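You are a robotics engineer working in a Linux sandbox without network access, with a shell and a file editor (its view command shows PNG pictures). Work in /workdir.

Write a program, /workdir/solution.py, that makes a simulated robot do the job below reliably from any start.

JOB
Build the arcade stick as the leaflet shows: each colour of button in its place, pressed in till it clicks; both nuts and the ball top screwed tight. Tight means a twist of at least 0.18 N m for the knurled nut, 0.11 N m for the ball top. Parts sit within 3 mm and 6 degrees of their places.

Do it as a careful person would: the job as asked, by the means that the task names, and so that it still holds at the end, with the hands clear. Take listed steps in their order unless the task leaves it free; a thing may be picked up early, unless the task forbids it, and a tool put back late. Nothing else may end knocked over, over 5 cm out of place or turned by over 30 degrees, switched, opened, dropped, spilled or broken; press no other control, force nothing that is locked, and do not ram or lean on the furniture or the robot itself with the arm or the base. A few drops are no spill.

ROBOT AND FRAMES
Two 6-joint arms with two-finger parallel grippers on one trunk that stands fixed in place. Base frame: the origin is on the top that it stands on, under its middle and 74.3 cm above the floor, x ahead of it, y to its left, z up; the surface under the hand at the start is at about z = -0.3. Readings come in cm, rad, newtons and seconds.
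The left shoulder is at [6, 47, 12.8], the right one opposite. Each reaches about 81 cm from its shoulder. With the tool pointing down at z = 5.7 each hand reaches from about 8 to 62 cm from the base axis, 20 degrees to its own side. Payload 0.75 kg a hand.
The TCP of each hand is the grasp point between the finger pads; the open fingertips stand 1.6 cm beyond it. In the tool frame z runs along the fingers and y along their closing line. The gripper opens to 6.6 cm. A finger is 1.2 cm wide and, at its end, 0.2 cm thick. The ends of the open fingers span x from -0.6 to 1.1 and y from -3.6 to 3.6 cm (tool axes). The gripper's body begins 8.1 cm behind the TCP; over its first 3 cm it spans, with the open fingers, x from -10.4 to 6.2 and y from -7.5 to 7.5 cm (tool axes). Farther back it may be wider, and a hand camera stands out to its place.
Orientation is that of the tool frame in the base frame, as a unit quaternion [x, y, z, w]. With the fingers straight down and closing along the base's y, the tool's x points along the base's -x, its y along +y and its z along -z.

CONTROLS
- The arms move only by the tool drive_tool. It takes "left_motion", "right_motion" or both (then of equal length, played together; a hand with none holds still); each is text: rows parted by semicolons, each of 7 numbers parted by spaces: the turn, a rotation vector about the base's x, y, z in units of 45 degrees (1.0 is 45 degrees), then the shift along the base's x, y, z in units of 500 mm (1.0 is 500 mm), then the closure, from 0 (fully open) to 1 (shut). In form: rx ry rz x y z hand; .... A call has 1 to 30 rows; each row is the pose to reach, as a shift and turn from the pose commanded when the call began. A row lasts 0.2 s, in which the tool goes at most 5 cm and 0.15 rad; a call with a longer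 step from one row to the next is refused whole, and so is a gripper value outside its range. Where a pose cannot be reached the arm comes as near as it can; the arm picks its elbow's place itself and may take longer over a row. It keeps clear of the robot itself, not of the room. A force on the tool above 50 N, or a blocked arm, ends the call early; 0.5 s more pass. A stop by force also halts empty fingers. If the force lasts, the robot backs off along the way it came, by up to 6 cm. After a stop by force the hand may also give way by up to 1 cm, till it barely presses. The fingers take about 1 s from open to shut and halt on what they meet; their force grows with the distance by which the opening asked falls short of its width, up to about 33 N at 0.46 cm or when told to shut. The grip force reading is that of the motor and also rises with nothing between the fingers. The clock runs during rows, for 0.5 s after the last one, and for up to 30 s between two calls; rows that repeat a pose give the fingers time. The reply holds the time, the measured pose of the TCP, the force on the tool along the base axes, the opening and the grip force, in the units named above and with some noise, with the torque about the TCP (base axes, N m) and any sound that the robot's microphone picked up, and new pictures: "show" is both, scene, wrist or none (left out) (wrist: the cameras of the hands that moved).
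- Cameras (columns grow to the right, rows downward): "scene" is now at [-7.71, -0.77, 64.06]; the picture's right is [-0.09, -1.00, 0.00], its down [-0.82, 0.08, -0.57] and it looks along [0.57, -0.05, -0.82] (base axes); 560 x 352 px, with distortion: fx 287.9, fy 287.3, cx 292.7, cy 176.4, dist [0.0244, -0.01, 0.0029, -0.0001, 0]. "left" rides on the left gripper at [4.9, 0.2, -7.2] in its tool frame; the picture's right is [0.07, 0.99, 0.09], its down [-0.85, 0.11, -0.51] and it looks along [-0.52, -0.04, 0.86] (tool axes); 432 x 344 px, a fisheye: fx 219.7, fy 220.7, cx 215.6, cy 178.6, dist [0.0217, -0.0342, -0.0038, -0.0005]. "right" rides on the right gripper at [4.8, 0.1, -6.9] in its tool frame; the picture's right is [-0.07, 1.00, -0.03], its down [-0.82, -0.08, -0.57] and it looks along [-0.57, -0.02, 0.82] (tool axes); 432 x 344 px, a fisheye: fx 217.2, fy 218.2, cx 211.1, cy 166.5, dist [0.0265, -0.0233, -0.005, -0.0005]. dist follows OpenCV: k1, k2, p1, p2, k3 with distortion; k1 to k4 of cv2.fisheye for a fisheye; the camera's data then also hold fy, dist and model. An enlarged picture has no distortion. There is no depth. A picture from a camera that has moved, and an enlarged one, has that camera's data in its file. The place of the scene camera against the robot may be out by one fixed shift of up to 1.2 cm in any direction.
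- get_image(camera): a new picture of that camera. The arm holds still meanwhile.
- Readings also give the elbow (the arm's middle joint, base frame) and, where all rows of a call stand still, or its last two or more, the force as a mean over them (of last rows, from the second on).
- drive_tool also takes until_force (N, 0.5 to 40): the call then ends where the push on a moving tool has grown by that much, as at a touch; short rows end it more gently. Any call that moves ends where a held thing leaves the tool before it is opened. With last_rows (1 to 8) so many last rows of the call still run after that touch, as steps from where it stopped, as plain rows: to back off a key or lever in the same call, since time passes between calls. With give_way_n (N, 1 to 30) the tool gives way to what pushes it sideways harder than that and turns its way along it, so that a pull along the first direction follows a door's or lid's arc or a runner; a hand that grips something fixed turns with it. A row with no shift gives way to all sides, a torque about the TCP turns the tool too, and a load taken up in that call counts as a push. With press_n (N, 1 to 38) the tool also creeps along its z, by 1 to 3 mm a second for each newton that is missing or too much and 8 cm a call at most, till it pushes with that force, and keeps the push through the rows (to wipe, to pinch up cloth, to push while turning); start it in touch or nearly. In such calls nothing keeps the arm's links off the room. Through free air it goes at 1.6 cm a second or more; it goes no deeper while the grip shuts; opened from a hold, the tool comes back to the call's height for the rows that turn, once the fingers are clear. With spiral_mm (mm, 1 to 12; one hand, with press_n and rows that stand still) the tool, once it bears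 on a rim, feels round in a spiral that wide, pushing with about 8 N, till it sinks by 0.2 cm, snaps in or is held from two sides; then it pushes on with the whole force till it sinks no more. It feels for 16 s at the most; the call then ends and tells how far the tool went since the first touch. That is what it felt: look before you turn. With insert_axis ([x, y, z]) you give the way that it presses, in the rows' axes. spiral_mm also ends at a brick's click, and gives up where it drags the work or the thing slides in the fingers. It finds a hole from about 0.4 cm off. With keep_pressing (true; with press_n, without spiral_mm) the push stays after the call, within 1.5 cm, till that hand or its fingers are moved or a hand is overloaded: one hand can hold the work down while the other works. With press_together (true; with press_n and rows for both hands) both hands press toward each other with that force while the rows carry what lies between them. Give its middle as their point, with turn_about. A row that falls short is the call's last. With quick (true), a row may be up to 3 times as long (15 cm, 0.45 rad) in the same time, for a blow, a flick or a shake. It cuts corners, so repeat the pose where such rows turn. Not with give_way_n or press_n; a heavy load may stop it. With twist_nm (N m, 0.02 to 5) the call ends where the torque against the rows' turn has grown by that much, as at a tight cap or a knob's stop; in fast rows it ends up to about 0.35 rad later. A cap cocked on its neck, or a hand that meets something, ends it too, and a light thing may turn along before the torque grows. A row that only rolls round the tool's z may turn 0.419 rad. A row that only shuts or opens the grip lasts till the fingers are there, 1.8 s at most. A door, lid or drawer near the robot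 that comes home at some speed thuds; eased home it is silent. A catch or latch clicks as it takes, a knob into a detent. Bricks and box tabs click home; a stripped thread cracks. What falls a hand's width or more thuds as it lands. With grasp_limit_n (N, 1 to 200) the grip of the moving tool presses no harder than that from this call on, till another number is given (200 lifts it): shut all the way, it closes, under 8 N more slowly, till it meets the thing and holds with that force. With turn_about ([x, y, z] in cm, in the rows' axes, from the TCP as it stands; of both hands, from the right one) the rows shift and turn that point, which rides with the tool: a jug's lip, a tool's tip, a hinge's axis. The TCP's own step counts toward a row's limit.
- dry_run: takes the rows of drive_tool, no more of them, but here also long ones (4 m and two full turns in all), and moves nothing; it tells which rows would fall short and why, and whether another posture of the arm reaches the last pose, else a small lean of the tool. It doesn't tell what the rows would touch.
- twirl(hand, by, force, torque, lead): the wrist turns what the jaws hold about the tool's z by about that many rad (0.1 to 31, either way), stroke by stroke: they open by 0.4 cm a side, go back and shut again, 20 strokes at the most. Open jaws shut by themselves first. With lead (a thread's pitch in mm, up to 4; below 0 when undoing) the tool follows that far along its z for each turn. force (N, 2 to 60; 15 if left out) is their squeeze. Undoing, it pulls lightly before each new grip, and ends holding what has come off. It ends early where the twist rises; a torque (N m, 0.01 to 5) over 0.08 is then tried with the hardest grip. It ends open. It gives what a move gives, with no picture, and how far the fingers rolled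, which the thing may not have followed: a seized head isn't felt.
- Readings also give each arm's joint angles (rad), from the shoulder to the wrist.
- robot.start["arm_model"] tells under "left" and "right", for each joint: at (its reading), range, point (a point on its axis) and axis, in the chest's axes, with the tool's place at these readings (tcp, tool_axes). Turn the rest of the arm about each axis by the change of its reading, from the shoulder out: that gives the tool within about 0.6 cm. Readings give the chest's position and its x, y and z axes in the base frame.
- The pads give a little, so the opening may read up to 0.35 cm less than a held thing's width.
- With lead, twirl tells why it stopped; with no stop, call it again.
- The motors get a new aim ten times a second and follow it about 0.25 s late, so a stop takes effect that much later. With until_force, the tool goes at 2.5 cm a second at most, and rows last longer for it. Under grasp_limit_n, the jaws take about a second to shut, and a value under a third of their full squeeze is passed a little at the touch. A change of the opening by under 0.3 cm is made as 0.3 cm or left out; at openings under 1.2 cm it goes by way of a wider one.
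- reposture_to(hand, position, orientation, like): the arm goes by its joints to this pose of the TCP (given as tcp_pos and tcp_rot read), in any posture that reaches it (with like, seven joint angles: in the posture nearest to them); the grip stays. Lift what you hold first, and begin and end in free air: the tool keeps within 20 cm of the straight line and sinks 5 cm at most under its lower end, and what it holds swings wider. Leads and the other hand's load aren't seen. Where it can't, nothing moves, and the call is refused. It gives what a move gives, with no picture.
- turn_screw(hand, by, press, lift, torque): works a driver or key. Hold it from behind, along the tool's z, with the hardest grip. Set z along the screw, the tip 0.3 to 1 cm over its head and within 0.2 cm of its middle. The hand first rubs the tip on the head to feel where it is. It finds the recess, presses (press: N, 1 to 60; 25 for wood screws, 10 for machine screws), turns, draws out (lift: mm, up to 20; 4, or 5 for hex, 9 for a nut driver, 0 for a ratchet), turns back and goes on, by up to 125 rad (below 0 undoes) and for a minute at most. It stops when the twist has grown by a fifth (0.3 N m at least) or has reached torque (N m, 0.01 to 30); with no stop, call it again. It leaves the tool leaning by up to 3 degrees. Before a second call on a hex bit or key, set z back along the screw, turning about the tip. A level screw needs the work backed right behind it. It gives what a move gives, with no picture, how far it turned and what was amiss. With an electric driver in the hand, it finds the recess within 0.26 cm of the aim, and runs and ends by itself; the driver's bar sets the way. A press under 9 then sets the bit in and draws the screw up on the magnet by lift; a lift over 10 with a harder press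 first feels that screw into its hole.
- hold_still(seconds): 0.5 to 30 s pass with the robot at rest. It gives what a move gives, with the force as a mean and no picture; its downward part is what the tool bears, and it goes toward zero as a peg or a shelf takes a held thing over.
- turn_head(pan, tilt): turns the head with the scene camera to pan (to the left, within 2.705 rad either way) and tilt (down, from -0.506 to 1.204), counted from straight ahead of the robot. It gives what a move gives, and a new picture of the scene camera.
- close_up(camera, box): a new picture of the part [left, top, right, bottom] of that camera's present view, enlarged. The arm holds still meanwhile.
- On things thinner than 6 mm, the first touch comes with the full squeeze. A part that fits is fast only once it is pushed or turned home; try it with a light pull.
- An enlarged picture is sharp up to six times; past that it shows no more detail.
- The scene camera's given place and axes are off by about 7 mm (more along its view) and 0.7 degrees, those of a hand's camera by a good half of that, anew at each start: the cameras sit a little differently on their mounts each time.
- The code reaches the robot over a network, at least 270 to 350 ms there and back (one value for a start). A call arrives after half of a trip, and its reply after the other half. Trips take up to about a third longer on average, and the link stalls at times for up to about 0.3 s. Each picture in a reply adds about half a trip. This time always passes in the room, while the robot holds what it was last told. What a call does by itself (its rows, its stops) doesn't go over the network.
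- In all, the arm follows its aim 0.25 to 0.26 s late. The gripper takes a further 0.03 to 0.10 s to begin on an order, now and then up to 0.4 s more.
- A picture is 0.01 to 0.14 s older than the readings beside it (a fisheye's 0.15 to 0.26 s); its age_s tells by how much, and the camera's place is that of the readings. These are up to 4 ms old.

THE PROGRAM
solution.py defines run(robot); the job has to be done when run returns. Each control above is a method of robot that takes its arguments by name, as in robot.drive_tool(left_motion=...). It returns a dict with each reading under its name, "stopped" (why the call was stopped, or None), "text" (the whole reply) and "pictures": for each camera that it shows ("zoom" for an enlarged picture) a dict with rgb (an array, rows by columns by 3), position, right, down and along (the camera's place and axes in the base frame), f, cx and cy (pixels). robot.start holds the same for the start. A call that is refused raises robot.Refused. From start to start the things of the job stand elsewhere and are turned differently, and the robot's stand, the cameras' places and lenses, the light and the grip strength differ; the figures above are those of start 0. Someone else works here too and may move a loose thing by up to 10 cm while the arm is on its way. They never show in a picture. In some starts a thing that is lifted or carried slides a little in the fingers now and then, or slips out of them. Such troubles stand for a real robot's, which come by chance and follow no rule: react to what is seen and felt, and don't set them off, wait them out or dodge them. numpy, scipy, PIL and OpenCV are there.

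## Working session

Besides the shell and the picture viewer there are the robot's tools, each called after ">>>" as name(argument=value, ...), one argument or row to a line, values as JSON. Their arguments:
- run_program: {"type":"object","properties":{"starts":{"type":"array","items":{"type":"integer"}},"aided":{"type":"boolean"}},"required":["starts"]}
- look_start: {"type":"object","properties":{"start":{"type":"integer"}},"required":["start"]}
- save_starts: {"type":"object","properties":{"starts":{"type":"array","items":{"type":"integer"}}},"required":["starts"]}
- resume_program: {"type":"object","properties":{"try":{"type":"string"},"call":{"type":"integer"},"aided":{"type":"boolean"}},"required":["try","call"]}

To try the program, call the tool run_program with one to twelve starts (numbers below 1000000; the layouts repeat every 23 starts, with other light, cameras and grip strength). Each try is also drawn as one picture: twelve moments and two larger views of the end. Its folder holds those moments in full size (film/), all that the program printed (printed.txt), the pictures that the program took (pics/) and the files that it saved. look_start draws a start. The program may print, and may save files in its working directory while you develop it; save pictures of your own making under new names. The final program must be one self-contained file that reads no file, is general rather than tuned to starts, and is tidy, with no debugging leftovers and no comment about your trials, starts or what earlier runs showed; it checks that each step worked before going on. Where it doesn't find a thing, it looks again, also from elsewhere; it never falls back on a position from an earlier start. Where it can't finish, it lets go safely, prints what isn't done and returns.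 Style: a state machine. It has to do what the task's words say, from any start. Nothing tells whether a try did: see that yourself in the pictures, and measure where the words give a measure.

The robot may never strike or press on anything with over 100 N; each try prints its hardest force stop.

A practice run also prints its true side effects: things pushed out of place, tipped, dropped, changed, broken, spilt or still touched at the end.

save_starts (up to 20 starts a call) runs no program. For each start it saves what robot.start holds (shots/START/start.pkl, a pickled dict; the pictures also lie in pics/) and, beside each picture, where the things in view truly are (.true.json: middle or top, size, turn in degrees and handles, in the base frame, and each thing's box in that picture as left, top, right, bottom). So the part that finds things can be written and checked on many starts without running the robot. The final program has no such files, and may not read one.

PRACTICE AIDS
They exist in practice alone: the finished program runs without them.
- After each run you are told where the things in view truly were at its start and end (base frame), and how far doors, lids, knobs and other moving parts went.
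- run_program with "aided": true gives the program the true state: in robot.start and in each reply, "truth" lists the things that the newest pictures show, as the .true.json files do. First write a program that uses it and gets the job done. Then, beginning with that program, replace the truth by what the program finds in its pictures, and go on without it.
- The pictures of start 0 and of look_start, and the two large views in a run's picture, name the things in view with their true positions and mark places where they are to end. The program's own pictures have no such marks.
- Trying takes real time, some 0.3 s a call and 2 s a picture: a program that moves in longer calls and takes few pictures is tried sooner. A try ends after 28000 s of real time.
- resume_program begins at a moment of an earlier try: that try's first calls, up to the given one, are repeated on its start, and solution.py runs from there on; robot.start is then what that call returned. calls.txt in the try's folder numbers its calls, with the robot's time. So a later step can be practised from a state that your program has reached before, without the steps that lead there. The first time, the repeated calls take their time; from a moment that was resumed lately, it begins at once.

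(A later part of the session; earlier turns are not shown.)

```bash
cd /workdir && wc -l src/*.py
```

```text
   13 src/00_head.py
   80 src/10_geometry.py
  120 src/20_view.py
  163 src/22_shapes.py
  113 src/24_fitting.py
   95 src/26_kit.py
   71 src/30_kinematics.py
  246 src/32_arm.py
   35 src/33_head.py
   48 src/34_room.py
   72 src/40_calibration.py
   54 src/42_case.py
   67 src/43_leaflet.py
  106 src/44_parts.py
   89 src/50_bench.py
  183 src/52_planning.py
   52 src/60_moves.py
  264 src/62_handling.py
  255 src/70_job.py
 2126 total
```

```bash
cd /workdir && cat src/00_head.py src/10_geometry.py src/26_kit.py src/30_kinematics.py src/32_arm.py src/34_room.py
```

```text
"""Builds the arcade stick that the leaflet shows."""

import enum
import itertools
import math
import re
from dataclasses import dataclass

import cv2
import numpy as np
from scipy import ndimage
from scipy.optimize import least_squares, linear_sum_assignment
from scipy.spatial.transform import Rotation
# --------------------------------------------------------------------------
# Geometry: poses are 4 x 4 matrices, lengths are in cm
# --------------------------------------------------------------------------

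X, Y, Z = np.eye(3)
DOWN = np.diag([-1.0, 1.0, -1.0])


def unit(v):
    v = np.asarray(v, float)
    return v / np.maximum(np.linalg.norm(v, axis=-1, keepdims=True), 1e-12)


def length(v):
    return float(np.linalg.norm(v))


def wrap(angle, period=2 * math.pi):
    return (angle + period / 2) % period - period / 2


def turn(rotvec):
    return cv2.Rodrigues(np.array(rotvec, float))[0]


def turn_vector(rotation):
    return Rotation.from_matrix(rotation[:3, :3]).as_rotvec()


def turn_between(a, b):
    """The smallest rotation that takes direction a to direction b."""
    axis = np.cross(unit(a), unit(b))
    return turn(unit(axis) * math.atan2(length(axis), unit(a) @ unit(b)))


def pose(position=(0, 0, 0), rotation=None):
    result = np.eye(4)
    result[:3, 3] = position
    if rotation is not None:
        result[:3, :3] = rotation[:3, :3]
    return result


def upright(position, yaw=0.0):
    return pose(position, turn(Z * yaw))


def inverse(frame):
    return pose(-frame[:3, :3].T @ frame[:3, 3], frame[:3, :3].T)


def carry(frame, points):
    return np.asarray(points, float) @ frame[:3, :3].T + frame[:3, 3]


def shifted(frame, shift):
    return pose(frame[:3, 3] + shift, frame)


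def nudged(frame, step):
    """The frame moved by a shift and a turn that are given in its own axes."""
    return frame @ pose(step[:3], turn(step[3:6]))


def step_between(a, b):
    """The step with which nudged() takes frame a to frame b."""
    relative = inverse(a) @ b
    return np.r_[relative[:3, 3], turn_vector(relative)]


def blend(a, b, share):
    return nudged(a, step_between(a, b) * share)


def yaw_of(frame):
    return math.atan2(frame[1, 0], frame[0, 0])


def tilt_of(frame):
    return math.acos(min(1.0, max(-1.0, frame[2, 2])))
# --------------------------------------------------------------------------
# The kit at its nominal size; the case's frame lies in the middle of its panel
# --------------------------------------------------------------------------

UPPER_ROW = [(-1.8, 0.8), (2.8, 2.0), (7.4, 2.0), (12.0, 1.2)]
SMALL_HOLES = [(7.4, 6.9), (12.0, 6.9)]
LARGE_HOLES = UPPER_ROW + [(x, y - 4.7) for x, y in UPPER_ROW]
WELL = (-10.0, -0.8)
STUDS = [(-10.0, 4.4), (-10.0, -6.0)]
CASE_HEIGHT = 5.2
STUD_HEIGHT = 1.8

PANEL = Shape(Prism((16.0, 9.5), 0, 0, corner=0.6, solid=False),
              Prism(2.59, 0, 0, corner=0.02, at=WELL, solid=False),
              Prism((5.0, 1.1), 0, 0, corner=0.02, at=(-0.5, 7.1), solid=False),
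              *(Prism(1.57, 0, 0, at=at, solid=False, stripe=True) for at in SMALL_HOLES),
              *(Prism(1.87, 0, 0, at=at, solid=False, stripe=True) for at in LARGE_HOLES))
CASE_BODY = Shape(Prism((16.0, 9.5), -CASE_HEIGHT, 0, corner=0.6))
CASE_OPENINGS = Shape(Prism(2.59, -1, 0, corner=0.02, at=WELL),
                      *(Prism(1.5, -1, 0, at=at) for at in SMALL_HOLES),
                      *(Prism(1.8, -1, 0, at=at) for at in LARGE_HOLES))


@dataclass(frozen=True, eq=False)
class Kind:
    """A sort of part. Its frame lies in the middle of its foot."""

    name: str
    shape: Shape
    paints: tuple
    width: float  # between the fingers that hold it
    tips: float  # height of their tips over its foot
    period: float = 0.0  # the turn after which it looks the same; 0 if it is round
    skews: tuple = (0.0,)  # turns against the part at which the fingers can take it


def button_shape(body):
    return Shape(Prism(body, 0.1, 2.0), Prism(body + 0.27, 2.0, 2.38), Prism(body - 0.15, 2.38, 2.95))


SMALL_BUTTON = Kind("small button", button_shape(1.12), ("orange", "blue"), 2.8, 1.3)
LARGE_BUTTON = Kind("large button", button_shape(1.42), ("red", "yellow", "green", "plain"), 3.4, 1.3)
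STICK = Kind("joystick unit",
             Shape(Prism(2.54, 0, 2.48, corner=0.32), Prism(0.45, 2.48, 7.3), Prism(0.29, 7.3, 8.28)),
             ("plain",), 5.05, 1.3, math.pi / 2)
GATE = Kind("square gate", Shape(Prism(2.5, 0.03, 0.77, corner=0.32), Prism(0.75, 0, 0.78, corner=0.02, solid=False)),
            ("yellow",), 5.0, 0.3, math.pi / 2)
PLATE = Kind("mounting plate",
             Shape(Prism((2.89, 6.68), 0.04, 0.46, corner=0.62), Prism(0.79, 0, 0.47, solid=False),
                   *(Prism(0.37, 0, 0.47, at=(0, y), solid=False) for y in (5.2, -5.2))),
             ("plain",), 5.8, -0.3, math.pi, (math.pi / 2,))
NUT = Kind("knurled nut", Shape(Prism(1.22, 0.4, 1.35), Prism(0.33, 0, 1.39, solid=False)), ("plain",), 2.45, 0.3)
WASHER = Kind("dust washer", Shape(Prism(1.89, 0, 0.3), Prism(0.5, 0, 0.3, solid=False)), ("red",), 3.75, -0.3)
SLEEVE = Kind("shaft sleeve", Shape(Prism(0.74, 0, 3.0), Prism(0.49, 0, 3.0, solid=False)), ("black",), 1.48, 1.0)
BALL = Kind("ball top", Shape(Sphere(1.72, 1.55)), ("red",), 3.44, 0.6)
BUTTONS = (SMALL_BUTTON, LARGE_BUTTON)
KINDS = (*BUTTONS, STICK, GATE, PLATE, NUT, WASHER, SLEEVE, BALL)

# The twists that count as tight, in N m.
TWISTS = {NUT: 0.18, BALL: 0.11}

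# Heights over the table at which a part's foot may lie: two parts come on a wooden rest.
LEVELS = {PLATE: (1.6, 0.0), WASHER: (1.4, 0.0)}

WELL_DEPTH = 3.4
SHAFT_TOP, SHAFT_SHOULDER = 8.3 - WELL_DEPTH, 7.3 - WELL_DEPTH


@dataclass(eq=False)
class Step:
    """A part's place in the case. Heights are those of its foot over the panel."""

    kind: Kind
    paint: str
    place: tuple
    entry: float  # from here on the way leads straight down
    ledges: tuple  # here it can catch on the way
    home: float

    def __str__(self):
        paint = self.paint.replace("plain", "white") + " " if self.kind in BUTTONS else ""
        return f"{paint}{self.kind.name}"


def steps_for(paints):
    """The leaflet's steps in their order, given the paints of its ten buttons."""
    kinds = [SMALL_BUTTON] * len(SMALL_HOLES) + [LARGE_BUTTON] * len(LARGE_HOLES)
    return [*(Step(*button, 0.0, (0.0,), -2.0) for button in zip(kinds, paints, SMALL_HOLES + LARGE_HOLES)),
            Step(STICK, "plain", WELL, 0.0, (0.0,), -WELL_DEPTH),
            Step(GATE, "yellow", WELL, SHAFT_TOP, (0.0,), -0.85),
            Step(PLATE, "plain", WELL, SHAFT_TOP, (STUD_HEIGHT,), 0.0),
            *(Step(NUT, "plain", stud, STUD_HEIGHT, (STUD_HEIGHT,), 0.5) for stud in STUDS),
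            Step(WASHER, "red", WELL, SHAFT_TOP, (SHAFT_TOP, SHAFT_SHOULDER), 0.5),
            Step(SLEEVE, "black", WELL, SHAFT_TOP, (SHAFT_TOP, SHAFT_SHOULDER), 0.8),
            Step(BALL, "red", WELL, SHAFT_TOP, (SHAFT_TOP,), SHAFT_SHOULDER)]
# --------------------------------------------------------------------------
# Kinematics of one arm
# --------------------------------------------------------------------------

MOVING_JOINTS = [0, 1, 3, 4, 5, 6]
STRAIGHTEST_ELBOW = 0.3


class Kinematics:
    """The chain of an arm, from the model that the robot gives."""

    def __init__(self, model, chest):
        self.rest = np.array(model["at"])[MOVING_JOINTS]
        self.limits = np.array(model["range"])[MOVING_JOINTS]
        self.points = np.array(model["point"])[MOVING_JOINTS] + chest
        self.axes = unit(np.array(model["axis"])[MOVING_JOINTS])
        axes = Rotation.from_matrix(np.array(model["tool_axes"]).T).as_matrix()
        self.tool = pose(np.array(model["tcp"]) + chest, axes)
        self.shoulder = self.points[1]
        self.upper = length(self.points[2] - self.points[1])
        self.fore = length(self.points[4] - self.points[2])
        self.wrist = carry(inverse(self.tool), self.points[4])

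    def chain(self, joints):
        """The tool's pose, and a point on each joint's axis with its direction."""
        frame, points, axes = np.eye(4), np.empty((6, 3)), np.empty((6, 3))
        for i, angle in enumerate(joints - self.rest):
            points[i] = frame[:3, :3] @ self.points[i] + frame[:3, 3]
            axes[i] = frame[:3, :3] @ self.axes[i]
            rotation = turn(self.axes[i] * angle)
            frame = frame @ pose(self.points[i] - rotation @ self.points[i], rotation)
        return frame @ self.tool, points, axes

    def forward(self, joints):
        return self.chain(joints)[0]

    def jacobian(self, joints, point=None):
        """The tool's pose, and how the joints move the TCP or another point that rides with it."""
        tool, points, axes = self.chain(joints)
        return tool, np.hstack([np.cross(axes, (tool[:3, 3] if point is None else point) - points), axes]).T

    def solve(self, target, seed):
        """Joint angles near the seed that bring the tool to the target, or None."""
        joints = np.array(seed, float)
        for _ in range(40):
            tool, jacobian = self.jacobian(joints)
            miss = np.r_[target[:3, 3] - tool[:3, 3], turn_vector(target[:3, :3] @ tool[:3, :3].T)]
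            if length(miss[:3]) < 1e-3 and length(miss[3:]) < 1e-4:
                return joints
            step = np.linalg.lstsq(jacobian, miss, rcond=1e-6)[0]
            joints += step / max(1.0, np.abs(step).max() / 0.4)
            joints[2] = max(joints[2], 0.02)
        return None

    def reach(self, target):
        """Joint angles with the elbow up that reach the target within their limits, or None."""
        wrist = carry(target, self.wrist) - self.shoulder
        cosine = (wrist @ wrist - self.upper**2 - self.fore**2) / (2 * self.upper * self.fore)
        if not -0.97 < cosine < math.cos(STRAIGHTEST_ELBOW):
            return None
        elbow = math.acos(cosine)
        bearing = math.atan2(wrist[1], wrist[0])
        shoulder = math.atan2(length(wrist[:2]), wrist[2]) - elbow / 2
        roll = wrap(bearing - math.atan2(-target[0, 1], target[1, 1]))
        seed = [bearing * np.sign(self.axes[0, 2]), shoulder, elbow, 0.0, math.pi - shoulder - elbow,
                roll * np.sign(self.axes[5] @ self.tool[:3, 2])]
        joints = self.solve(target, seed)
        if joints is None or abs(joints[3]) > 1.2 or joints[4] < 0.3:
            return None
        inside = np.all((joints > self.limits[:, 0] + 0.12) & (joints < self.limits[:, 1] - 0.12))
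        return joints if inside else None
# --------------------------------------------------------------------------
# Driving an arm whose joints stick and whose readings are offset
# --------------------------------------------------------------------------

FULL_OPENING = 6.6
FINGERTIP = 1.6
ROW_SHIFT, ROW_TURN = 3.0, 0.1
SHOULDER, WRIST, ROLL = 1, slice(3, 6), 5
JOINT_STIFFNESS = np.array([165.0, 180.0, 440.0, 68.0, 140.0, 30.0])


class Setback(Exception):
    """A step did not work out."""


class Stopped(Setback):
    """The robot ended a move early."""


class Link:
    """The robot and its newest readings."""

    def __init__(self, robot):
        self.robot = robot
        self.readings = dict(robot.start)
        self.clicks = 0

    def call(self, control, **arguments):
        try:
            reply = getattr(self.robot, control)(**arguments)
        except self.robot.Refused as refusal:
            raise Setback(f"{control} was refused: {refusal}") from refusal
        self.readings.update(reply)
        self.clicks += bool(re.search(r"heard.*(snap|click)", reply["text"]))
        return reply

    def close_up(self, camera, middle, half, size):
        """An enlarged picture about a pixel; the box is kept inside the camera's picture."""
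        half = np.minimum(half, np.array(size) / 2)
        middle = np.clip(middle, half, np.array(size) - half)
        box = [int(round(edge)) for edge in (*(middle - half), *(middle + half))]
        return View(self.call("close_up", camera=camera, box=box)["pictures"]["zoom"])


class Arm:
    """One arm. Poses and postures are true ones, unless they are named as told."""

    def __init__(self, link, side):
        self.link, self.side = link, side
        start = link.readings
        self.chain = Kinematics(start["arm_model"][side], start["chest position"])
        self.offsets, self.mount_error, self.slack = np.zeros((3, 6))
        self.closure = float(np.clip(1 - self.opening / FULL_OPENING, 0, 1))
        self.lens = View(start["pictures"][side])
        self.told_mount = inverse(self.told) @ self.lens.told

    def _read(self, name):
        return np.array(self.link.readings[f"{self.side}_{name}"], float)

    @property
    def told(self):
        return pose(self._read("tcp_pos"), Rotation.from_quat(self._read("tcp_rot")).as_matrix())

    @property
    def joints(self):
        coarse = self._read("joint angles")[MOVING_JOINTS]
        fine = self.chain.solve(self.told, coarse)
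        return coarse if fine is None else fine

    @property
    def posture(self):
        return self.joints + self.offsets

    @property
    def tool(self):
        return self.chain.forward(self.posture)

    @property
    def mount(self):
        return nudged(self.told_mount, self.mount_error)

    @property
    def opening(self):
        return float(self._read("gripper_width"))

    @property
    def force(self):
        return self._read("ft_force")

    @property
    def twist(self):
        """The torque that resists a tightening turn."""
        return float(-self._read("moment") @ self.told[:3, 2])

    def bearing(self, point):
        return math.atan2(point[1] - self.chain.shoulder[1], point[0] - self.chain.shoulder[0])

    def look(self, point=None, half_angle=0.55):
        """An enlarged picture of the hand's camera about a point, or about the fingertips."""
        point = carry(self.tool, Z * FINGERTIP) if point is None else point
        middle = self.lens.project_local(carry(inverse(self.tool @ self.mount), point))
        half = np.full(2, min(half_angle * self.lens.focal[0], self.lens.height / 2))
        return self.place(self.link.close_up(self.side, middle, half, (self.lens.width, self.lens.height)))

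    def place(self, view):
        """Gives a picture of the hand's camera its true pose, and marks the fingers in it."""
        tool = self.tool
        view.pose = nudged(tool @ inverse(self.told) @ view.told, self.mount_error)
        for finger in Fingers(self.opening).both(Fingers.BODY):
            view.cover(carry(tool, finger))
        return view

    def dead_band(self, posture):
        """How far each joint's aim must lead before the joint follows."""
        out = length((self.chain.forward(posture)[:3, 3] - self.chain.shoulder)[:2])
        return np.array([2.2, 6.5 + 0.265 * out, 8.0, 2.2, 3.0, 2.0]) * 1e-3

    def _aims(self, path):
        """Aims for told joint angles along a path, which lead each joint by its dead band."""
        headings, anchor = np.zeros_like(path), self.joints
        for row, joints in enumerate(path):
            moved = np.abs(joints - anchor) > 0.0012
            headings[row] = np.sign(joints - anchor) * moved
            anchor = np.where(moved, joints, anchor)
        for row in range(len(path) - 2, -1, -1):
            headings[row] = np.where(headings[row] == 0, headings[row + 1], headings[row])
        aims, slack = [], np.zeros(6)
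        for joints, heading in zip(path, headings):
            slack = np.where(heading == 0, slack, heading * self.dead_band(joints))
            aims.append(joints + slack)
        return aims

    def _send(self, poses, **options):
        """Drives from the first of these commanded poses through the others."""
        route = [poses[0]]
        for goal in poses[1:]:
            last = route[-1]
            step = step_between(last, goal)
            longest_turn = 0.41 if length(step[:5]) < 0.002 else 0.14
            pieces = int(max(length(step[:3]) / 4.8, length(step[3:]) / longest_turn)) + 1
            route += [blend(last, goal, (i + 1) / pieces) for i in range(pieces)]
        for first in range(0, len(route) - 1, 30):
            motion = motion_text(route[first:first + 31], self.closure)
            reply = self.link.call("drive_tool", **{f"{self.side}_motion": motion}, **options)
            if reply["stopped"]:
                self.slack = np.zeros(6)
                raise Stopped(f"a move was stopped: {reply['stopped']}")

    def _drive(self, aims, **options):
        self._send([self.chain.forward(aim) for aim in (self.joints + self.slack, *aims)], **options)
        self.slack = aims[-1] - self.joints

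    def follow(self, path, touching=False, **options):
        """Moves through postures, one for each row. In free air, where it ends tells the slack anew."""
        before = self.joints
        path = np.array(path) - self.offsets
        aims = self._aims(path)
        self._drive(aims, **options)
        if not touching:
            after = self.joints
            band = self.dead_band(after)
            self.slack = np.clip(aims[-1] - np.where(np.abs(after - before) > 0.006, path[-1], after), -band, band)

    def line(self, start, goal, step=ROW_SHIFT):
        """Postures that take the tool straight from a posture to a pose, and slow at the end."""
        origin = self.chain.forward(start)
        way = step_between(origin, goal)
        path = [start]
        for share in eased(max(length(way[:3]), length(way[3:]) * ROW_SHIFT / ROW_TURN), step):
            path.append(self.chain.solve(blend(origin, goal, share), path[-1]))
            if path[-1] is None:
                raise Setback("a straight move leaves the arm's reach")
        return path[1:]

    def swing(self, start, goal):
        """Postures that turn the joints evenly from one posture to another."""
        poses = [self.chain.forward(start + (goal - start) * share) for share in np.linspace(0, 1, 5)]
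        steps = [step_between(a, b) for a, b in zip(poses, poses[1:])]
        rows = int(sum(max(length(s[:3]) / ROW_SHIFT, length(s[3:]) / ROW_TURN) for s in steps) / 1.3) + 1
        return [start + (goal - start) * (row + 1) / rows for row in range(rows)]

    def move(self, goal, step=ROW_SHIFT, **options):
        return self.follow(self.line(self.posture, goal, step), **options)

    def sink(self, point, miss, dip, sway=0.0, touching=True):
        """Dips the shoulder alone, so that the tool bears lightly on what it meets.

        The wrist meanwhile makes up for a miss (x, y, yaw) of a point that rides with the tool,
        and sways that point about.
        """
        posture = self.posture
        jacobian = self.chain.jacobian(posture, point)[1][[0, 1, 5]]
        beats = np.arange(1, 19) * 2 * math.pi / 18 if sway else np.zeros(1)
        swaying = sway * np.c_[np.sin(3 * beats), 1.2 * np.sin(beats), 0.1 * np.sin(2 * beats)]
        shifts = np.vstack([swaying @ turn(Z * self.bearing(point)).T, np.zeros((3, 3))])
        path = np.tile(posture, (len(shifts), 1))
        path[:, WRIST] += np.linalg.solve(jacobian[:, WRIST], (shifts + miss - jacobian[:, SHOULDER] * dip / 2).T).T
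        path[1:, SHOULDER] += dip
        self.follow(path, touching)

    def push(self, point, force):
        """Bears straight down with a point of the tool that is in touch."""
        joints = self.joints
        lead = -self.chain.jacobian(self.posture, point)[1][2] / 100 * force / JOINT_STIFFNESS
        aim = joints + lead + np.sign(lead) * self.dead_band(joints) * (np.abs(lead) > 0.002)
        self._drive([*np.linspace(joints + self.slack, aim, 6)[1:], aim, aim])

    def roll(self, by, step, bearing_on=False, **options):
        """Turns the hand about its axis in the sense that tightens. The other joints rest, or bear on."""
        aim, rows = self.joints, int(abs(by) / step) + 1
        aim += self.slack * (1 if bearing_on else np.eye(6)[ROLL])
        shares = np.minimum(np.arange(rows + 3) / rows, 1)
        self._drive([aim - np.eye(6)[ROLL] * by * share for share in shares], **options)

    def admits(self, posture):
        """Whether the arm can take a posture without meeting the robot's body."""
        poses = [self.chain.forward(aim) for aim in (self.joints + self.slack, posture - self.offsets)]
        reply = self.link.call("dry_run", **{f"{self.side}_motion": motion_text(poses, self.closure)})
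        return "robot's body" not in reply["text"]

    def open_to(self, opening):
        """Sets the opening that the fingers take up during the next move."""
        self.closure = float(np.clip(1 - opening / FULL_OPENING, 0, 1))

    def grip(self, opening, force=200):
        self.open_to(opening)
        self._send([np.eye(4)] * 3, grasp_limit_n=force)


def motion_text(poses, closure):
    """The rows that lead from the first pose through the others."""
    rows, turned = [], np.zeros(3)
    for goal in poses[1:]:
        short = turn_vector(goal[:3, :3] @ poses[0][:3, :3].T)
        turned = min((short, short - 2 * math.pi * unit(short)), key=lambda way: length(way - turned))
        rows.append((*(turned / (math.pi / 4)), *((goal - poses[0])[:3, 3] / 50), closure))
    return "; ".join(" ".join(f"{value:.6f}" for value in row) for row in rows)


def eased(distance, step):
    """Shares of a way, row by row, with ever shorter steps toward its end."""
    left, stride = [0.0, 0.0], min(0.04, step)
    while left[-1] + stride < distance:
        left.append(left[-1] + stride)
        stride = min(2.4 * stride, step)
    return 1 - np.array(left[::-1]) / max(distance, 1e-9)
# --------------------------------------------------------------------------
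# Keeping clear of things
# --------------------------------------------------------------------------


def grid(xs, ys, zs, radius):
    return np.array([(*point, radius) for point in itertools.product(xs, ys, zs)], float)


# Balls (x, y, z, radius) in the tool frame: the rail, the body, the bracket and the camera.
HAND = np.vstack([grid((-1.0, 2.0), (-6.2, -3.1, 0, 3.1, 6.2), (-9.4,), 1.6),
                  grid((0.3,), (0,), (-12.5, -16.0, -20.0), 3.8),
                  grid((-8.6,), (-1, 1), (-11.5, -13.5), 2.4),
                  grid((-5.0,), (0,), (-13.5,), 2.4),
                  grid((5.4,), (0,), (-7.8,), 1.4)])
TRUNK = [(Shape(Prism(5.4, -1.0, 3.5)), np.eye(4)),
         (Shape(Prism((2.2, 1.7), 0.0, 45.0, corner=0.5)), pose(rotation=turn(-0.2 * Y)))]
ARM_BASE = Shape(Prism(10.0, -1.0, 1.0), Prism(7.5, -1.0, 8.5), Prism(6.0, 0.0, 17.0))


def finger_balls(opening):
    """Points all over the two fingers, as balls without size."""
    tip, root, back = Fingers.BODY.reshape(3, 4, 3)
    layers = np.array([tip + (root - tip) * share for share in (0, 0.15, 0.3, 0.5, 0.75, 1)] + [back])
    points = np.vstack([*layers, (layers[:, 2] + layers[:, 3]) / 2])
    points = np.vstack(Fingers(opening).both(points))
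    return np.c_[points, np.zeros(len(points))]


def arm_balls(arm, posture, load):
    """Balls that make up the forearm, the hand, and the load that rides with the tool."""
    tool, joints, _ = arm.chain.chain(posture)
    hand = np.vstack([HAND, load])
    forearm = np.linspace(joints[2], joints[4], 7)[:-1]
    return np.vstack([carry(tool, hand[:, :3]), forearm]), np.r_[hand[:, 3], np.full(6, 3.2)]


def clearance(balls, obstacles):
    """The least gap between balls and obstacles, which are pairs of a shape and its pose."""
    points, radii = balls
    least = 5.0
    for shape, frame in obstacles:
        local = carry(inverse(frame), points)
        near = (np.linalg.norm(local[:, :2], axis=1) - radii < shape.radius + least) \
            & (local[:, 2] - radii < shape.height + least)
        if near.any():
            least = min(least, float((shape.distance(local[near]) - radii[near]).min()))
    return least
```

```bash
cd /workdir && cat src/50_bench.py src/52_planning.py src/60_moves.py
```

```text
# --------------------------------------------------------------------------
# What is known about the things on the table
# --------------------------------------------------------------------------

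TABLE_TOP = Shape(Prism(200.0, -5.0, 0.0))


class Bench:
    """The case, the leaflet and the parts, as they were last seen."""

    def __init__(self, arms, case, scale):
        self.case, self.scale = case, scale
        self.table = case[2, 3] - CASE_HEIGHT * scale
        self.panel, self.body = PANEL.scaled(scale), CASE_BODY.scaled(scale)
        self.studs = Shape(*(Prism(0.3, 0, STUD_HEIGHT, at=stud) for stud in STUDS)).scaled(scale)
        self.shapes = {kind: kind.shape.scaled(scale) for kind in KINDS}
        self.fixtures = TRUNK + [(ARM_BASE, pose(arm.chain.shoulder * [1, 1, 0])) for arm in arms]
        self.loose = []
        self.fitted = []

    def seat(self, step, height=None):
        """The pose of a step's part when it is home, or at another height over the panel."""
        return self.case @ pose(np.r_[step.place, step.home if height is None else height] * self.scale)

    def fitted_parts(self, except_at=None):
        return [(self.shapes[step.kind], self.seat(step)) for step in self.fitted if step.place != except_at]

    def obstacles(self, part=None, step=None):
        """All that is in a hand's way, but for the part that it takes and the seat that it fills."""
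        things = [(other.shape, other.frame) for other in self.loose if other is not part]
        things += self.fixtures + [(TABLE_TOP, pose(Z * (self.table - 1.5)))]
        if step is None:
            return things + self.fitted_parts() + [(self.body, self.case), (self.studs, self.case)]
        return things + self.fitted_parts(step.place) + [(self.body, shifted(self.case, -1.5 * Z))]

    def find(self, view, spots, reach):
        """The loose parts that a picture shows near some spots."""
        cover_all(view, self.fixtures + self.fitted_parts() + [(self.studs, self.case)])
        view.cover(carry(self.case, self.body.pieces[0].ring(0)))
        spots = np.c_[np.array(spots)[:, :2], np.full(len(spots), self.table)]
        parts = find_parts(view, self.shapes, self.table, self.scale, spots, reach)
        solid = self.fixtures + [(self.body, self.case)]
        return distinct(part for part in parts
                        if clearance((part.middle[None], np.array([part.shape.core])), solid) > -0.8)

    def knows(self, part):
        return any((known.kind, known.paint) == (part.kind, part.paint) and length(known.spot - part.spot) < 1.0
                   for known in self.loose)

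    def note(self, parts):
        self.loose = distinct(self.loose + [part for part in parts if part.merit > 0.45])

    def sight_part(self, view, part, frame):
        """A loose part as a picture shows it near a pose, or None."""
        cover_all(view, self.fixtures)
        view.cover(carry(self.case, self.body.pieces[0].ring(0)))
        fit = track(view, part.shape, frame, lying_doubt(part.kind, 1.5, 0.3), 2.0)
        seen = judge(view, paint_map(view), part.kind, part.shape, fit.frame)
        return seen if seen.merit > 0.4 and seen.paint == part.paint else None

    def landmarks(self):
        """The panel, with the studs, and with the shaft and the plate once they are in."""
        pieces = [*self.panel.pieces, *self.studs.pieces]
        for step in self.fitted:
            if step.kind in (STICK, PLATE):
                foot = np.r_[step.place, step.home] * self.scale
                pieces += [piece.moved(foot) for piece in self.shapes[step.kind].solids if piece.top + foot[2] > 0]
        return Shape(*pieces)

    def sight_case(self, view, covers=(), reach=0.8):
        """Brings the case's pose in line with a picture of a hand's camera."""
        clear, landmarks = view.clear.copy(), self.landmarks()
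        cover_all(view, [(self.shapes[step.kind], self.seat(step)) for step in self.fitted
                         if step.kind not in (STICK, GATE, PLATE)] + list(covers))
        fit = track(view, landmarks, self.case, (0.5, 0.5, 0.3, 0.005, 0.005, 0.02), reach,
                    anchor=carry(inverse(self.case), view.on_level(view.centre, self.case[2, 3])))
        if fit.support < 0.55:
            fit = search_case(view, landmarks, self.case, 4.0)
        if fit.support < 0.55 or fit.count < 40:
            raise Setback("the case is not where it was")
        self.case = refine(view, self.panel, fit.frame, (0.07, 0.07, 0.02, 0.001, 0.001, 0.008), reaches=(4, 3, 2)).frame
        view.clear = clear
        return fit


def cover_all(view, things):
    for shape, frame in things:
        for piece in shape.solids:
            view.cover(carry(frame, piece.hull()))
# --------------------------------------------------------------------------
# Planning grips and routes
# --------------------------------------------------------------------------

LEANS = (0.0, 0.08, 0.16, -0.16, 0.26, 0.38, -0.38, 0.52)
LEAN_COST = 8.0
GRIP_DEPTH = 0.8
# After three quarters of a turn the fingers close across their last line, and so centre the hand both ways.
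FULL_STROKE = 1.5 * math.pi
HARMLESS_LEAN = 0.09
LONGEST_REACH = 70.0
HOVER = 1.3
# This near to the robot's body a stance is tried out first, with the arm drawn in a little for a margin.
CRAMPED_WITHIN = 24.0
DRAWN_IN = np.array([0, 0, 0.05, 0, 0, 0])


@dataclass
class Carry:
    """A plan to take a part from one pose to another; hold is the tool's pose in the part's frame."""

    cost: float
    arm: Arm
    part: Part
    hold: np.ndarray
    source: np.ndarray
    target: np.ndarray
    step: Step = None


def hold_for(kind, scale, lean, skew=0.0):
    """The tool's pose in the frame of a part that it holds, leaning about the fingers' closing line."""
    rotation = turn(Z * skew) @ turn(-Y * lean) @ DOWN
    height = kind.tips * scale + GRIP_DEPTH * math.cos(lean) + 0.6 * abs(math.sin(lean))
    return pose(Z * height - rotation @ Z * (FINGERTIP - GRIP_DEPTH), rotation)


def stance_cost(arm, tool, lift, fingers, obstacles):
    """How awkward it is to bring the tool down to a pose from some way above it."""
    high = arm.chain.reach(shifted(tool, Z * lift))
    low = None if high is None else arm.chain.reach(tool)
    if low is None:
        return math.inf
    room = min(clearance(arm_balls(arm, posture, fingers), obstacles) for posture in (low, (low + high) / 2))
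    if room < 0.1:
        return math.inf
    return 2.0 * max(1.5 - room, 0) ** 2 + 4.0 * max(0.6 - high[2], 0) + 0.15 * low[5] ** 2


def best_stance(arm, kind, frame, hold, lift, opening, obstacles):
    """The cost and the pose of the handiest among a part's poses that look the same."""
    fingers = finger_balls(min(opening, FULL_OPENING))
    frames = [nudged(frame, (0, 0, 0, 0, 0, yaw)) for yaw in np.arange(0, 6.28, kind.period or math.pi / 8)]
    stances = sorted(((stance_cost(arm, turned @ hold, lift, fingers, obstacles), turned) for turned in frames),
                     key=lambda stance: stance[0])
    cramped = min(length((frame[:3, 3] - body)[:2]) for body in (arm.chain.shoulder, 0)) < CRAMPED_WITHIN
    for cost, turned in stances[:3]:
        if cost < math.inf and (not cramped or arm.admits(arm.chain.reach(turned @ hold) + DRAWN_IN)):
            return cost, turned
    return math.inf, None


def hover_lift(part, scale):
    """How far over its grip on a part the hand stops to look at it."""
    return part.shape.height - part.kind.tips * scale + 2.2


def plan_carry(bench, arm, part, target, step=None, source=None):
    """The best way for one arm to take a part to its seat, or to a pose on the table, or None."""
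    kind, best = part.kind, None
    source = part.frame if source is None else source
    if max(length((frame[:3, 3] - arm.chain.shoulder)[:2]) for frame in (source, target)) > LONGEST_REACH:
        return None
    width = kind.width * bench.scale
    drop = 2.0 if step is None else (step.entry + HOVER - lowest_held(step)) * bench.scale + 0.1
    at_source, at_target = bench.obstacles(part), bench.obstacles(part, step)
    for lean, skew in itertools.product(LEANS, kind.skews):
        cost = LEAN_COST * abs(lean) + abs(skew)
        if best and cost > best.cost:
            continue
        hold = hold_for(kind, bench.scale, lean, skew)
        put_cost, put = best_stance(arm, kind, target, hold, drop, width + 0.8, at_target)
        if put_cost == math.inf:
            continue
        take_cost, take = best_stance(arm, kind, source, hold, hover_lift(part, bench.scale), width + 1.4, at_source)
        cost += put_cost + take_cost
        if cost < (best.cost if best else math.inf):
            best = Carry(cost, arm, part, hold, take, put, step)
    return best


def lowest_held(step):
    """The least height of a part's foot over the panel at which the fingers still have room."""
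    floor = 0.5 if step.home > 0.4 else 0.0
    return max(step.home, floor - step.kind.tips + 0.1)


def plan_fitting(bench, arms, part, step, source=None):
    target = bench.seat(step, lowest_held(step))
    return cheapest(plan_carry(bench, arm, part, target, step, source) for arm in arms)


def free_spots(bench, part, near):
    """Poses on the table with room all round for a part, the nearest to a point first."""
    obstacles = [thing for thing in bench.obstacles(part) if thing[0] is not TABLE_TOP]
    spots = grid(np.arange(6.0, 50, 3), np.arange(-36.0, 37, 3), (bench.table,), 0)[:, :3]
    room = np.array([clearance((spot[None] + Z, np.array([part.shape.radius])), obstacles) for spot in spots])
    costs = np.linalg.norm((spots - near)[:, :2], axis=1) - 4 * room
    return [upright(spots[i]) for i in np.argsort(costs) if room[i] > 1.5]


def plan_hand_over(bench, arms, part, step):
    """A way for one arm to put a part where the other can take it on to its seat, or None."""
    for spot in free_spots(bench, part, 18 * X)[:24:3]:
        for giver, taker in (arms, arms[::-1]):
            for yaw in np.arange(0, part.kind.period or 0.1, math.pi / 4):
                target = nudged(spot, (0, 0, 0, 0, 0, yaw))
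                plan = plan_carry(bench, giver, part, target)
                if plan and plan_fitting(bench, [taker], part, step, source=target):
                    return plan
    return None


def plan_setting_down(bench, arm, part):
    """A way to put a part that is in the hand on the table, or None."""
    for spot in free_spots(bench, part, arm.tool[:3, 3])[:60:2]:
        plan = plan_carry(bench, arm, part, spot, source=spot)
        if plan:
            return plan
    return None


def plan_turning(bench, arm, step):
    """The angle of the strokes in which an arm can screw a part, and the tool's pose where they begin."""
    foot = bench.seat(step)[:3, 3]
    lift = bench.shapes[step.kind].height - step.kind.tips * bench.scale + 1.0
    for lean in np.arange(0, max(LEANS), 0.02):
        tool = upright(foot, arm.bearing(foot)) @ hold_for(step.kind, bench.scale, lean)
        if arm.chain.reach(shifted(tool, Z * lift)) is not None:
            stroke = FULL_STROKE if lean < HARMLESS_LEAN else 2 * math.asin(HARMLESS_LEAN / lean)
            return stroke, nudged(tool, (0, 0, 0, 0, 0, -stroke / 2)), lift
    return 0.0, None, lift


def cheapest(plans):
    return min(filter(None, plans), key=lambda plan: plan.cost, default=None)


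def raised(arm, posture, height, drawn_in):
    """The tool's pose at a height over a posture, as far out as the arm easily reaches there."""
    tool = arm.chain.forward(posture)
    inward = (arm.chain.shoulder - tool[:3, 3]) * [1, 1, 0]
    for back in np.arange(min(drawn_in, max(length(inward) - 28, 0)), 30):
        goal = shifted(tool, Z * max(height - tool[2, 3], 0) + unit(inward) * back)
        joints = arm.chain.solve(goal, posture)
        if joints is not None and joints[2] >= min(posture[2], 0.5) - 0.01:
            return goal
    raise Setback("the hand cannot be raised")


def route(arm, goal, load, obstacles):
    """Postures that take the tool up, over all obstacles, and down to a pose."""
    start, end = arm.posture, arm.chain.reach(goal)
    if end is None:
        raise Setback("a pose is out of reach")

    def room(postures):
        return min(clearance(arm_balls(arm, posture, load), obstacles) for posture in postures)

    best = (-math.inf, None)
    for height, drawn_in in ((7, 0), (10, 0), (13, 0), (17, 0), (21, 0), (21, 10), (27, 20)):
        up = arm.line(start, raised(arm, start, height, drawn_in))
        over = arm.chain.solve(raised(arm, end, height, drawn_in), end)
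        across = arm.swing(up[-1], over) + [over]
        down = arm.line(over, goal)
        margin = min(room(across) - 2.2, room(up) - min(room([start]), 1.0) + 0.3,
                     room(down) - min(room([end]), 1.0) + 0.3)
        best = max(best, (margin, up + across + down), key=lambda option: option[0])
        if margin > 0:
            break
    if best[0] < -1.2:
        raise Setback("there is no free way for the hand")
    return best[1]
# --------------------------------------------------------------------------
# Moves of a hand
# --------------------------------------------------------------------------


def travel(arm, goal, obstacles, load=()):
    """Takes the hand through free air to a pose; load is the balls that make up what it holds."""
    arm.follow(route(arm, goal, np.vstack([finger_balls(arm.opening), *load]), obstacles))


def park(arm, obstacles):
    """Takes the hand out of the way of the other hand and of the head's camera."""
    goal = pose([30.0, 1.25 * arm.chain.shoulder[1], 27.0], DOWN)
    if length(step_between(arm.tool, goal)[:3]) > 6:
        travel(arm, goal, obstacles)


def rise(arm, height):
    """Lifts the TCP to a height, however deep its last command lay."""
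    goal = raised(arm, arm.posture, height, 0)
    for _ in range(4):
        if arm.tool[2, 3] > height - 0.4:
            return
        arm.move(goal, 1.5)
    raise Setback("the hand does not come up")


def settle(arm, goal, aside, height, tries=5):
    """Repeats a move until the tool rests near enough to a pose, and tells whether it does."""
    for _ in range(tries):
        arm.move(goal, 1.2)
        miss = arm.tool[:3, 3] - goal[:3, 3]
        if miss[2] > 0.7:
            raise Setback("something is in the hand's way")
        if length(miss[:2]) < aside and abs(miss[2]) < height:
            return True
    return False


def viewpoint(arm, target, back, aside, height, roll, obstacles):
    """A pose from which the hand's camera sees a point, as near as can be to the one described."""
    foot, bearing = arm.chain.shoulder * [1, 1, 0], arm.bearing(target)
    distance = length((target - foot)[:2]) - back
    for nearer in range(0, 24, 2):
        tool = pose(foot + turn(Z * bearing) @ [distance - nearer, aside, height], turn(Z * (bearing + roll)) @ DOWN)
        lean = turn_vector(turn_between(tool[:3, :3] @ [-0.4, 0, 0.92], target - carry(tool, arm.mount[:3, 3])))
        tool = pose(tool[:3, 3], turn(lean * 0.55 / max(length(lean), 0.55)) @ tool[:3, :3])
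        posture = arm.chain.reach(tool)
        if posture is not None and posture[2] > 0.6 \
                and clearance(arm_balls(arm, posture, finger_balls(FULL_OPENING)), obstacles) > 3:
            return tool
    return None
```

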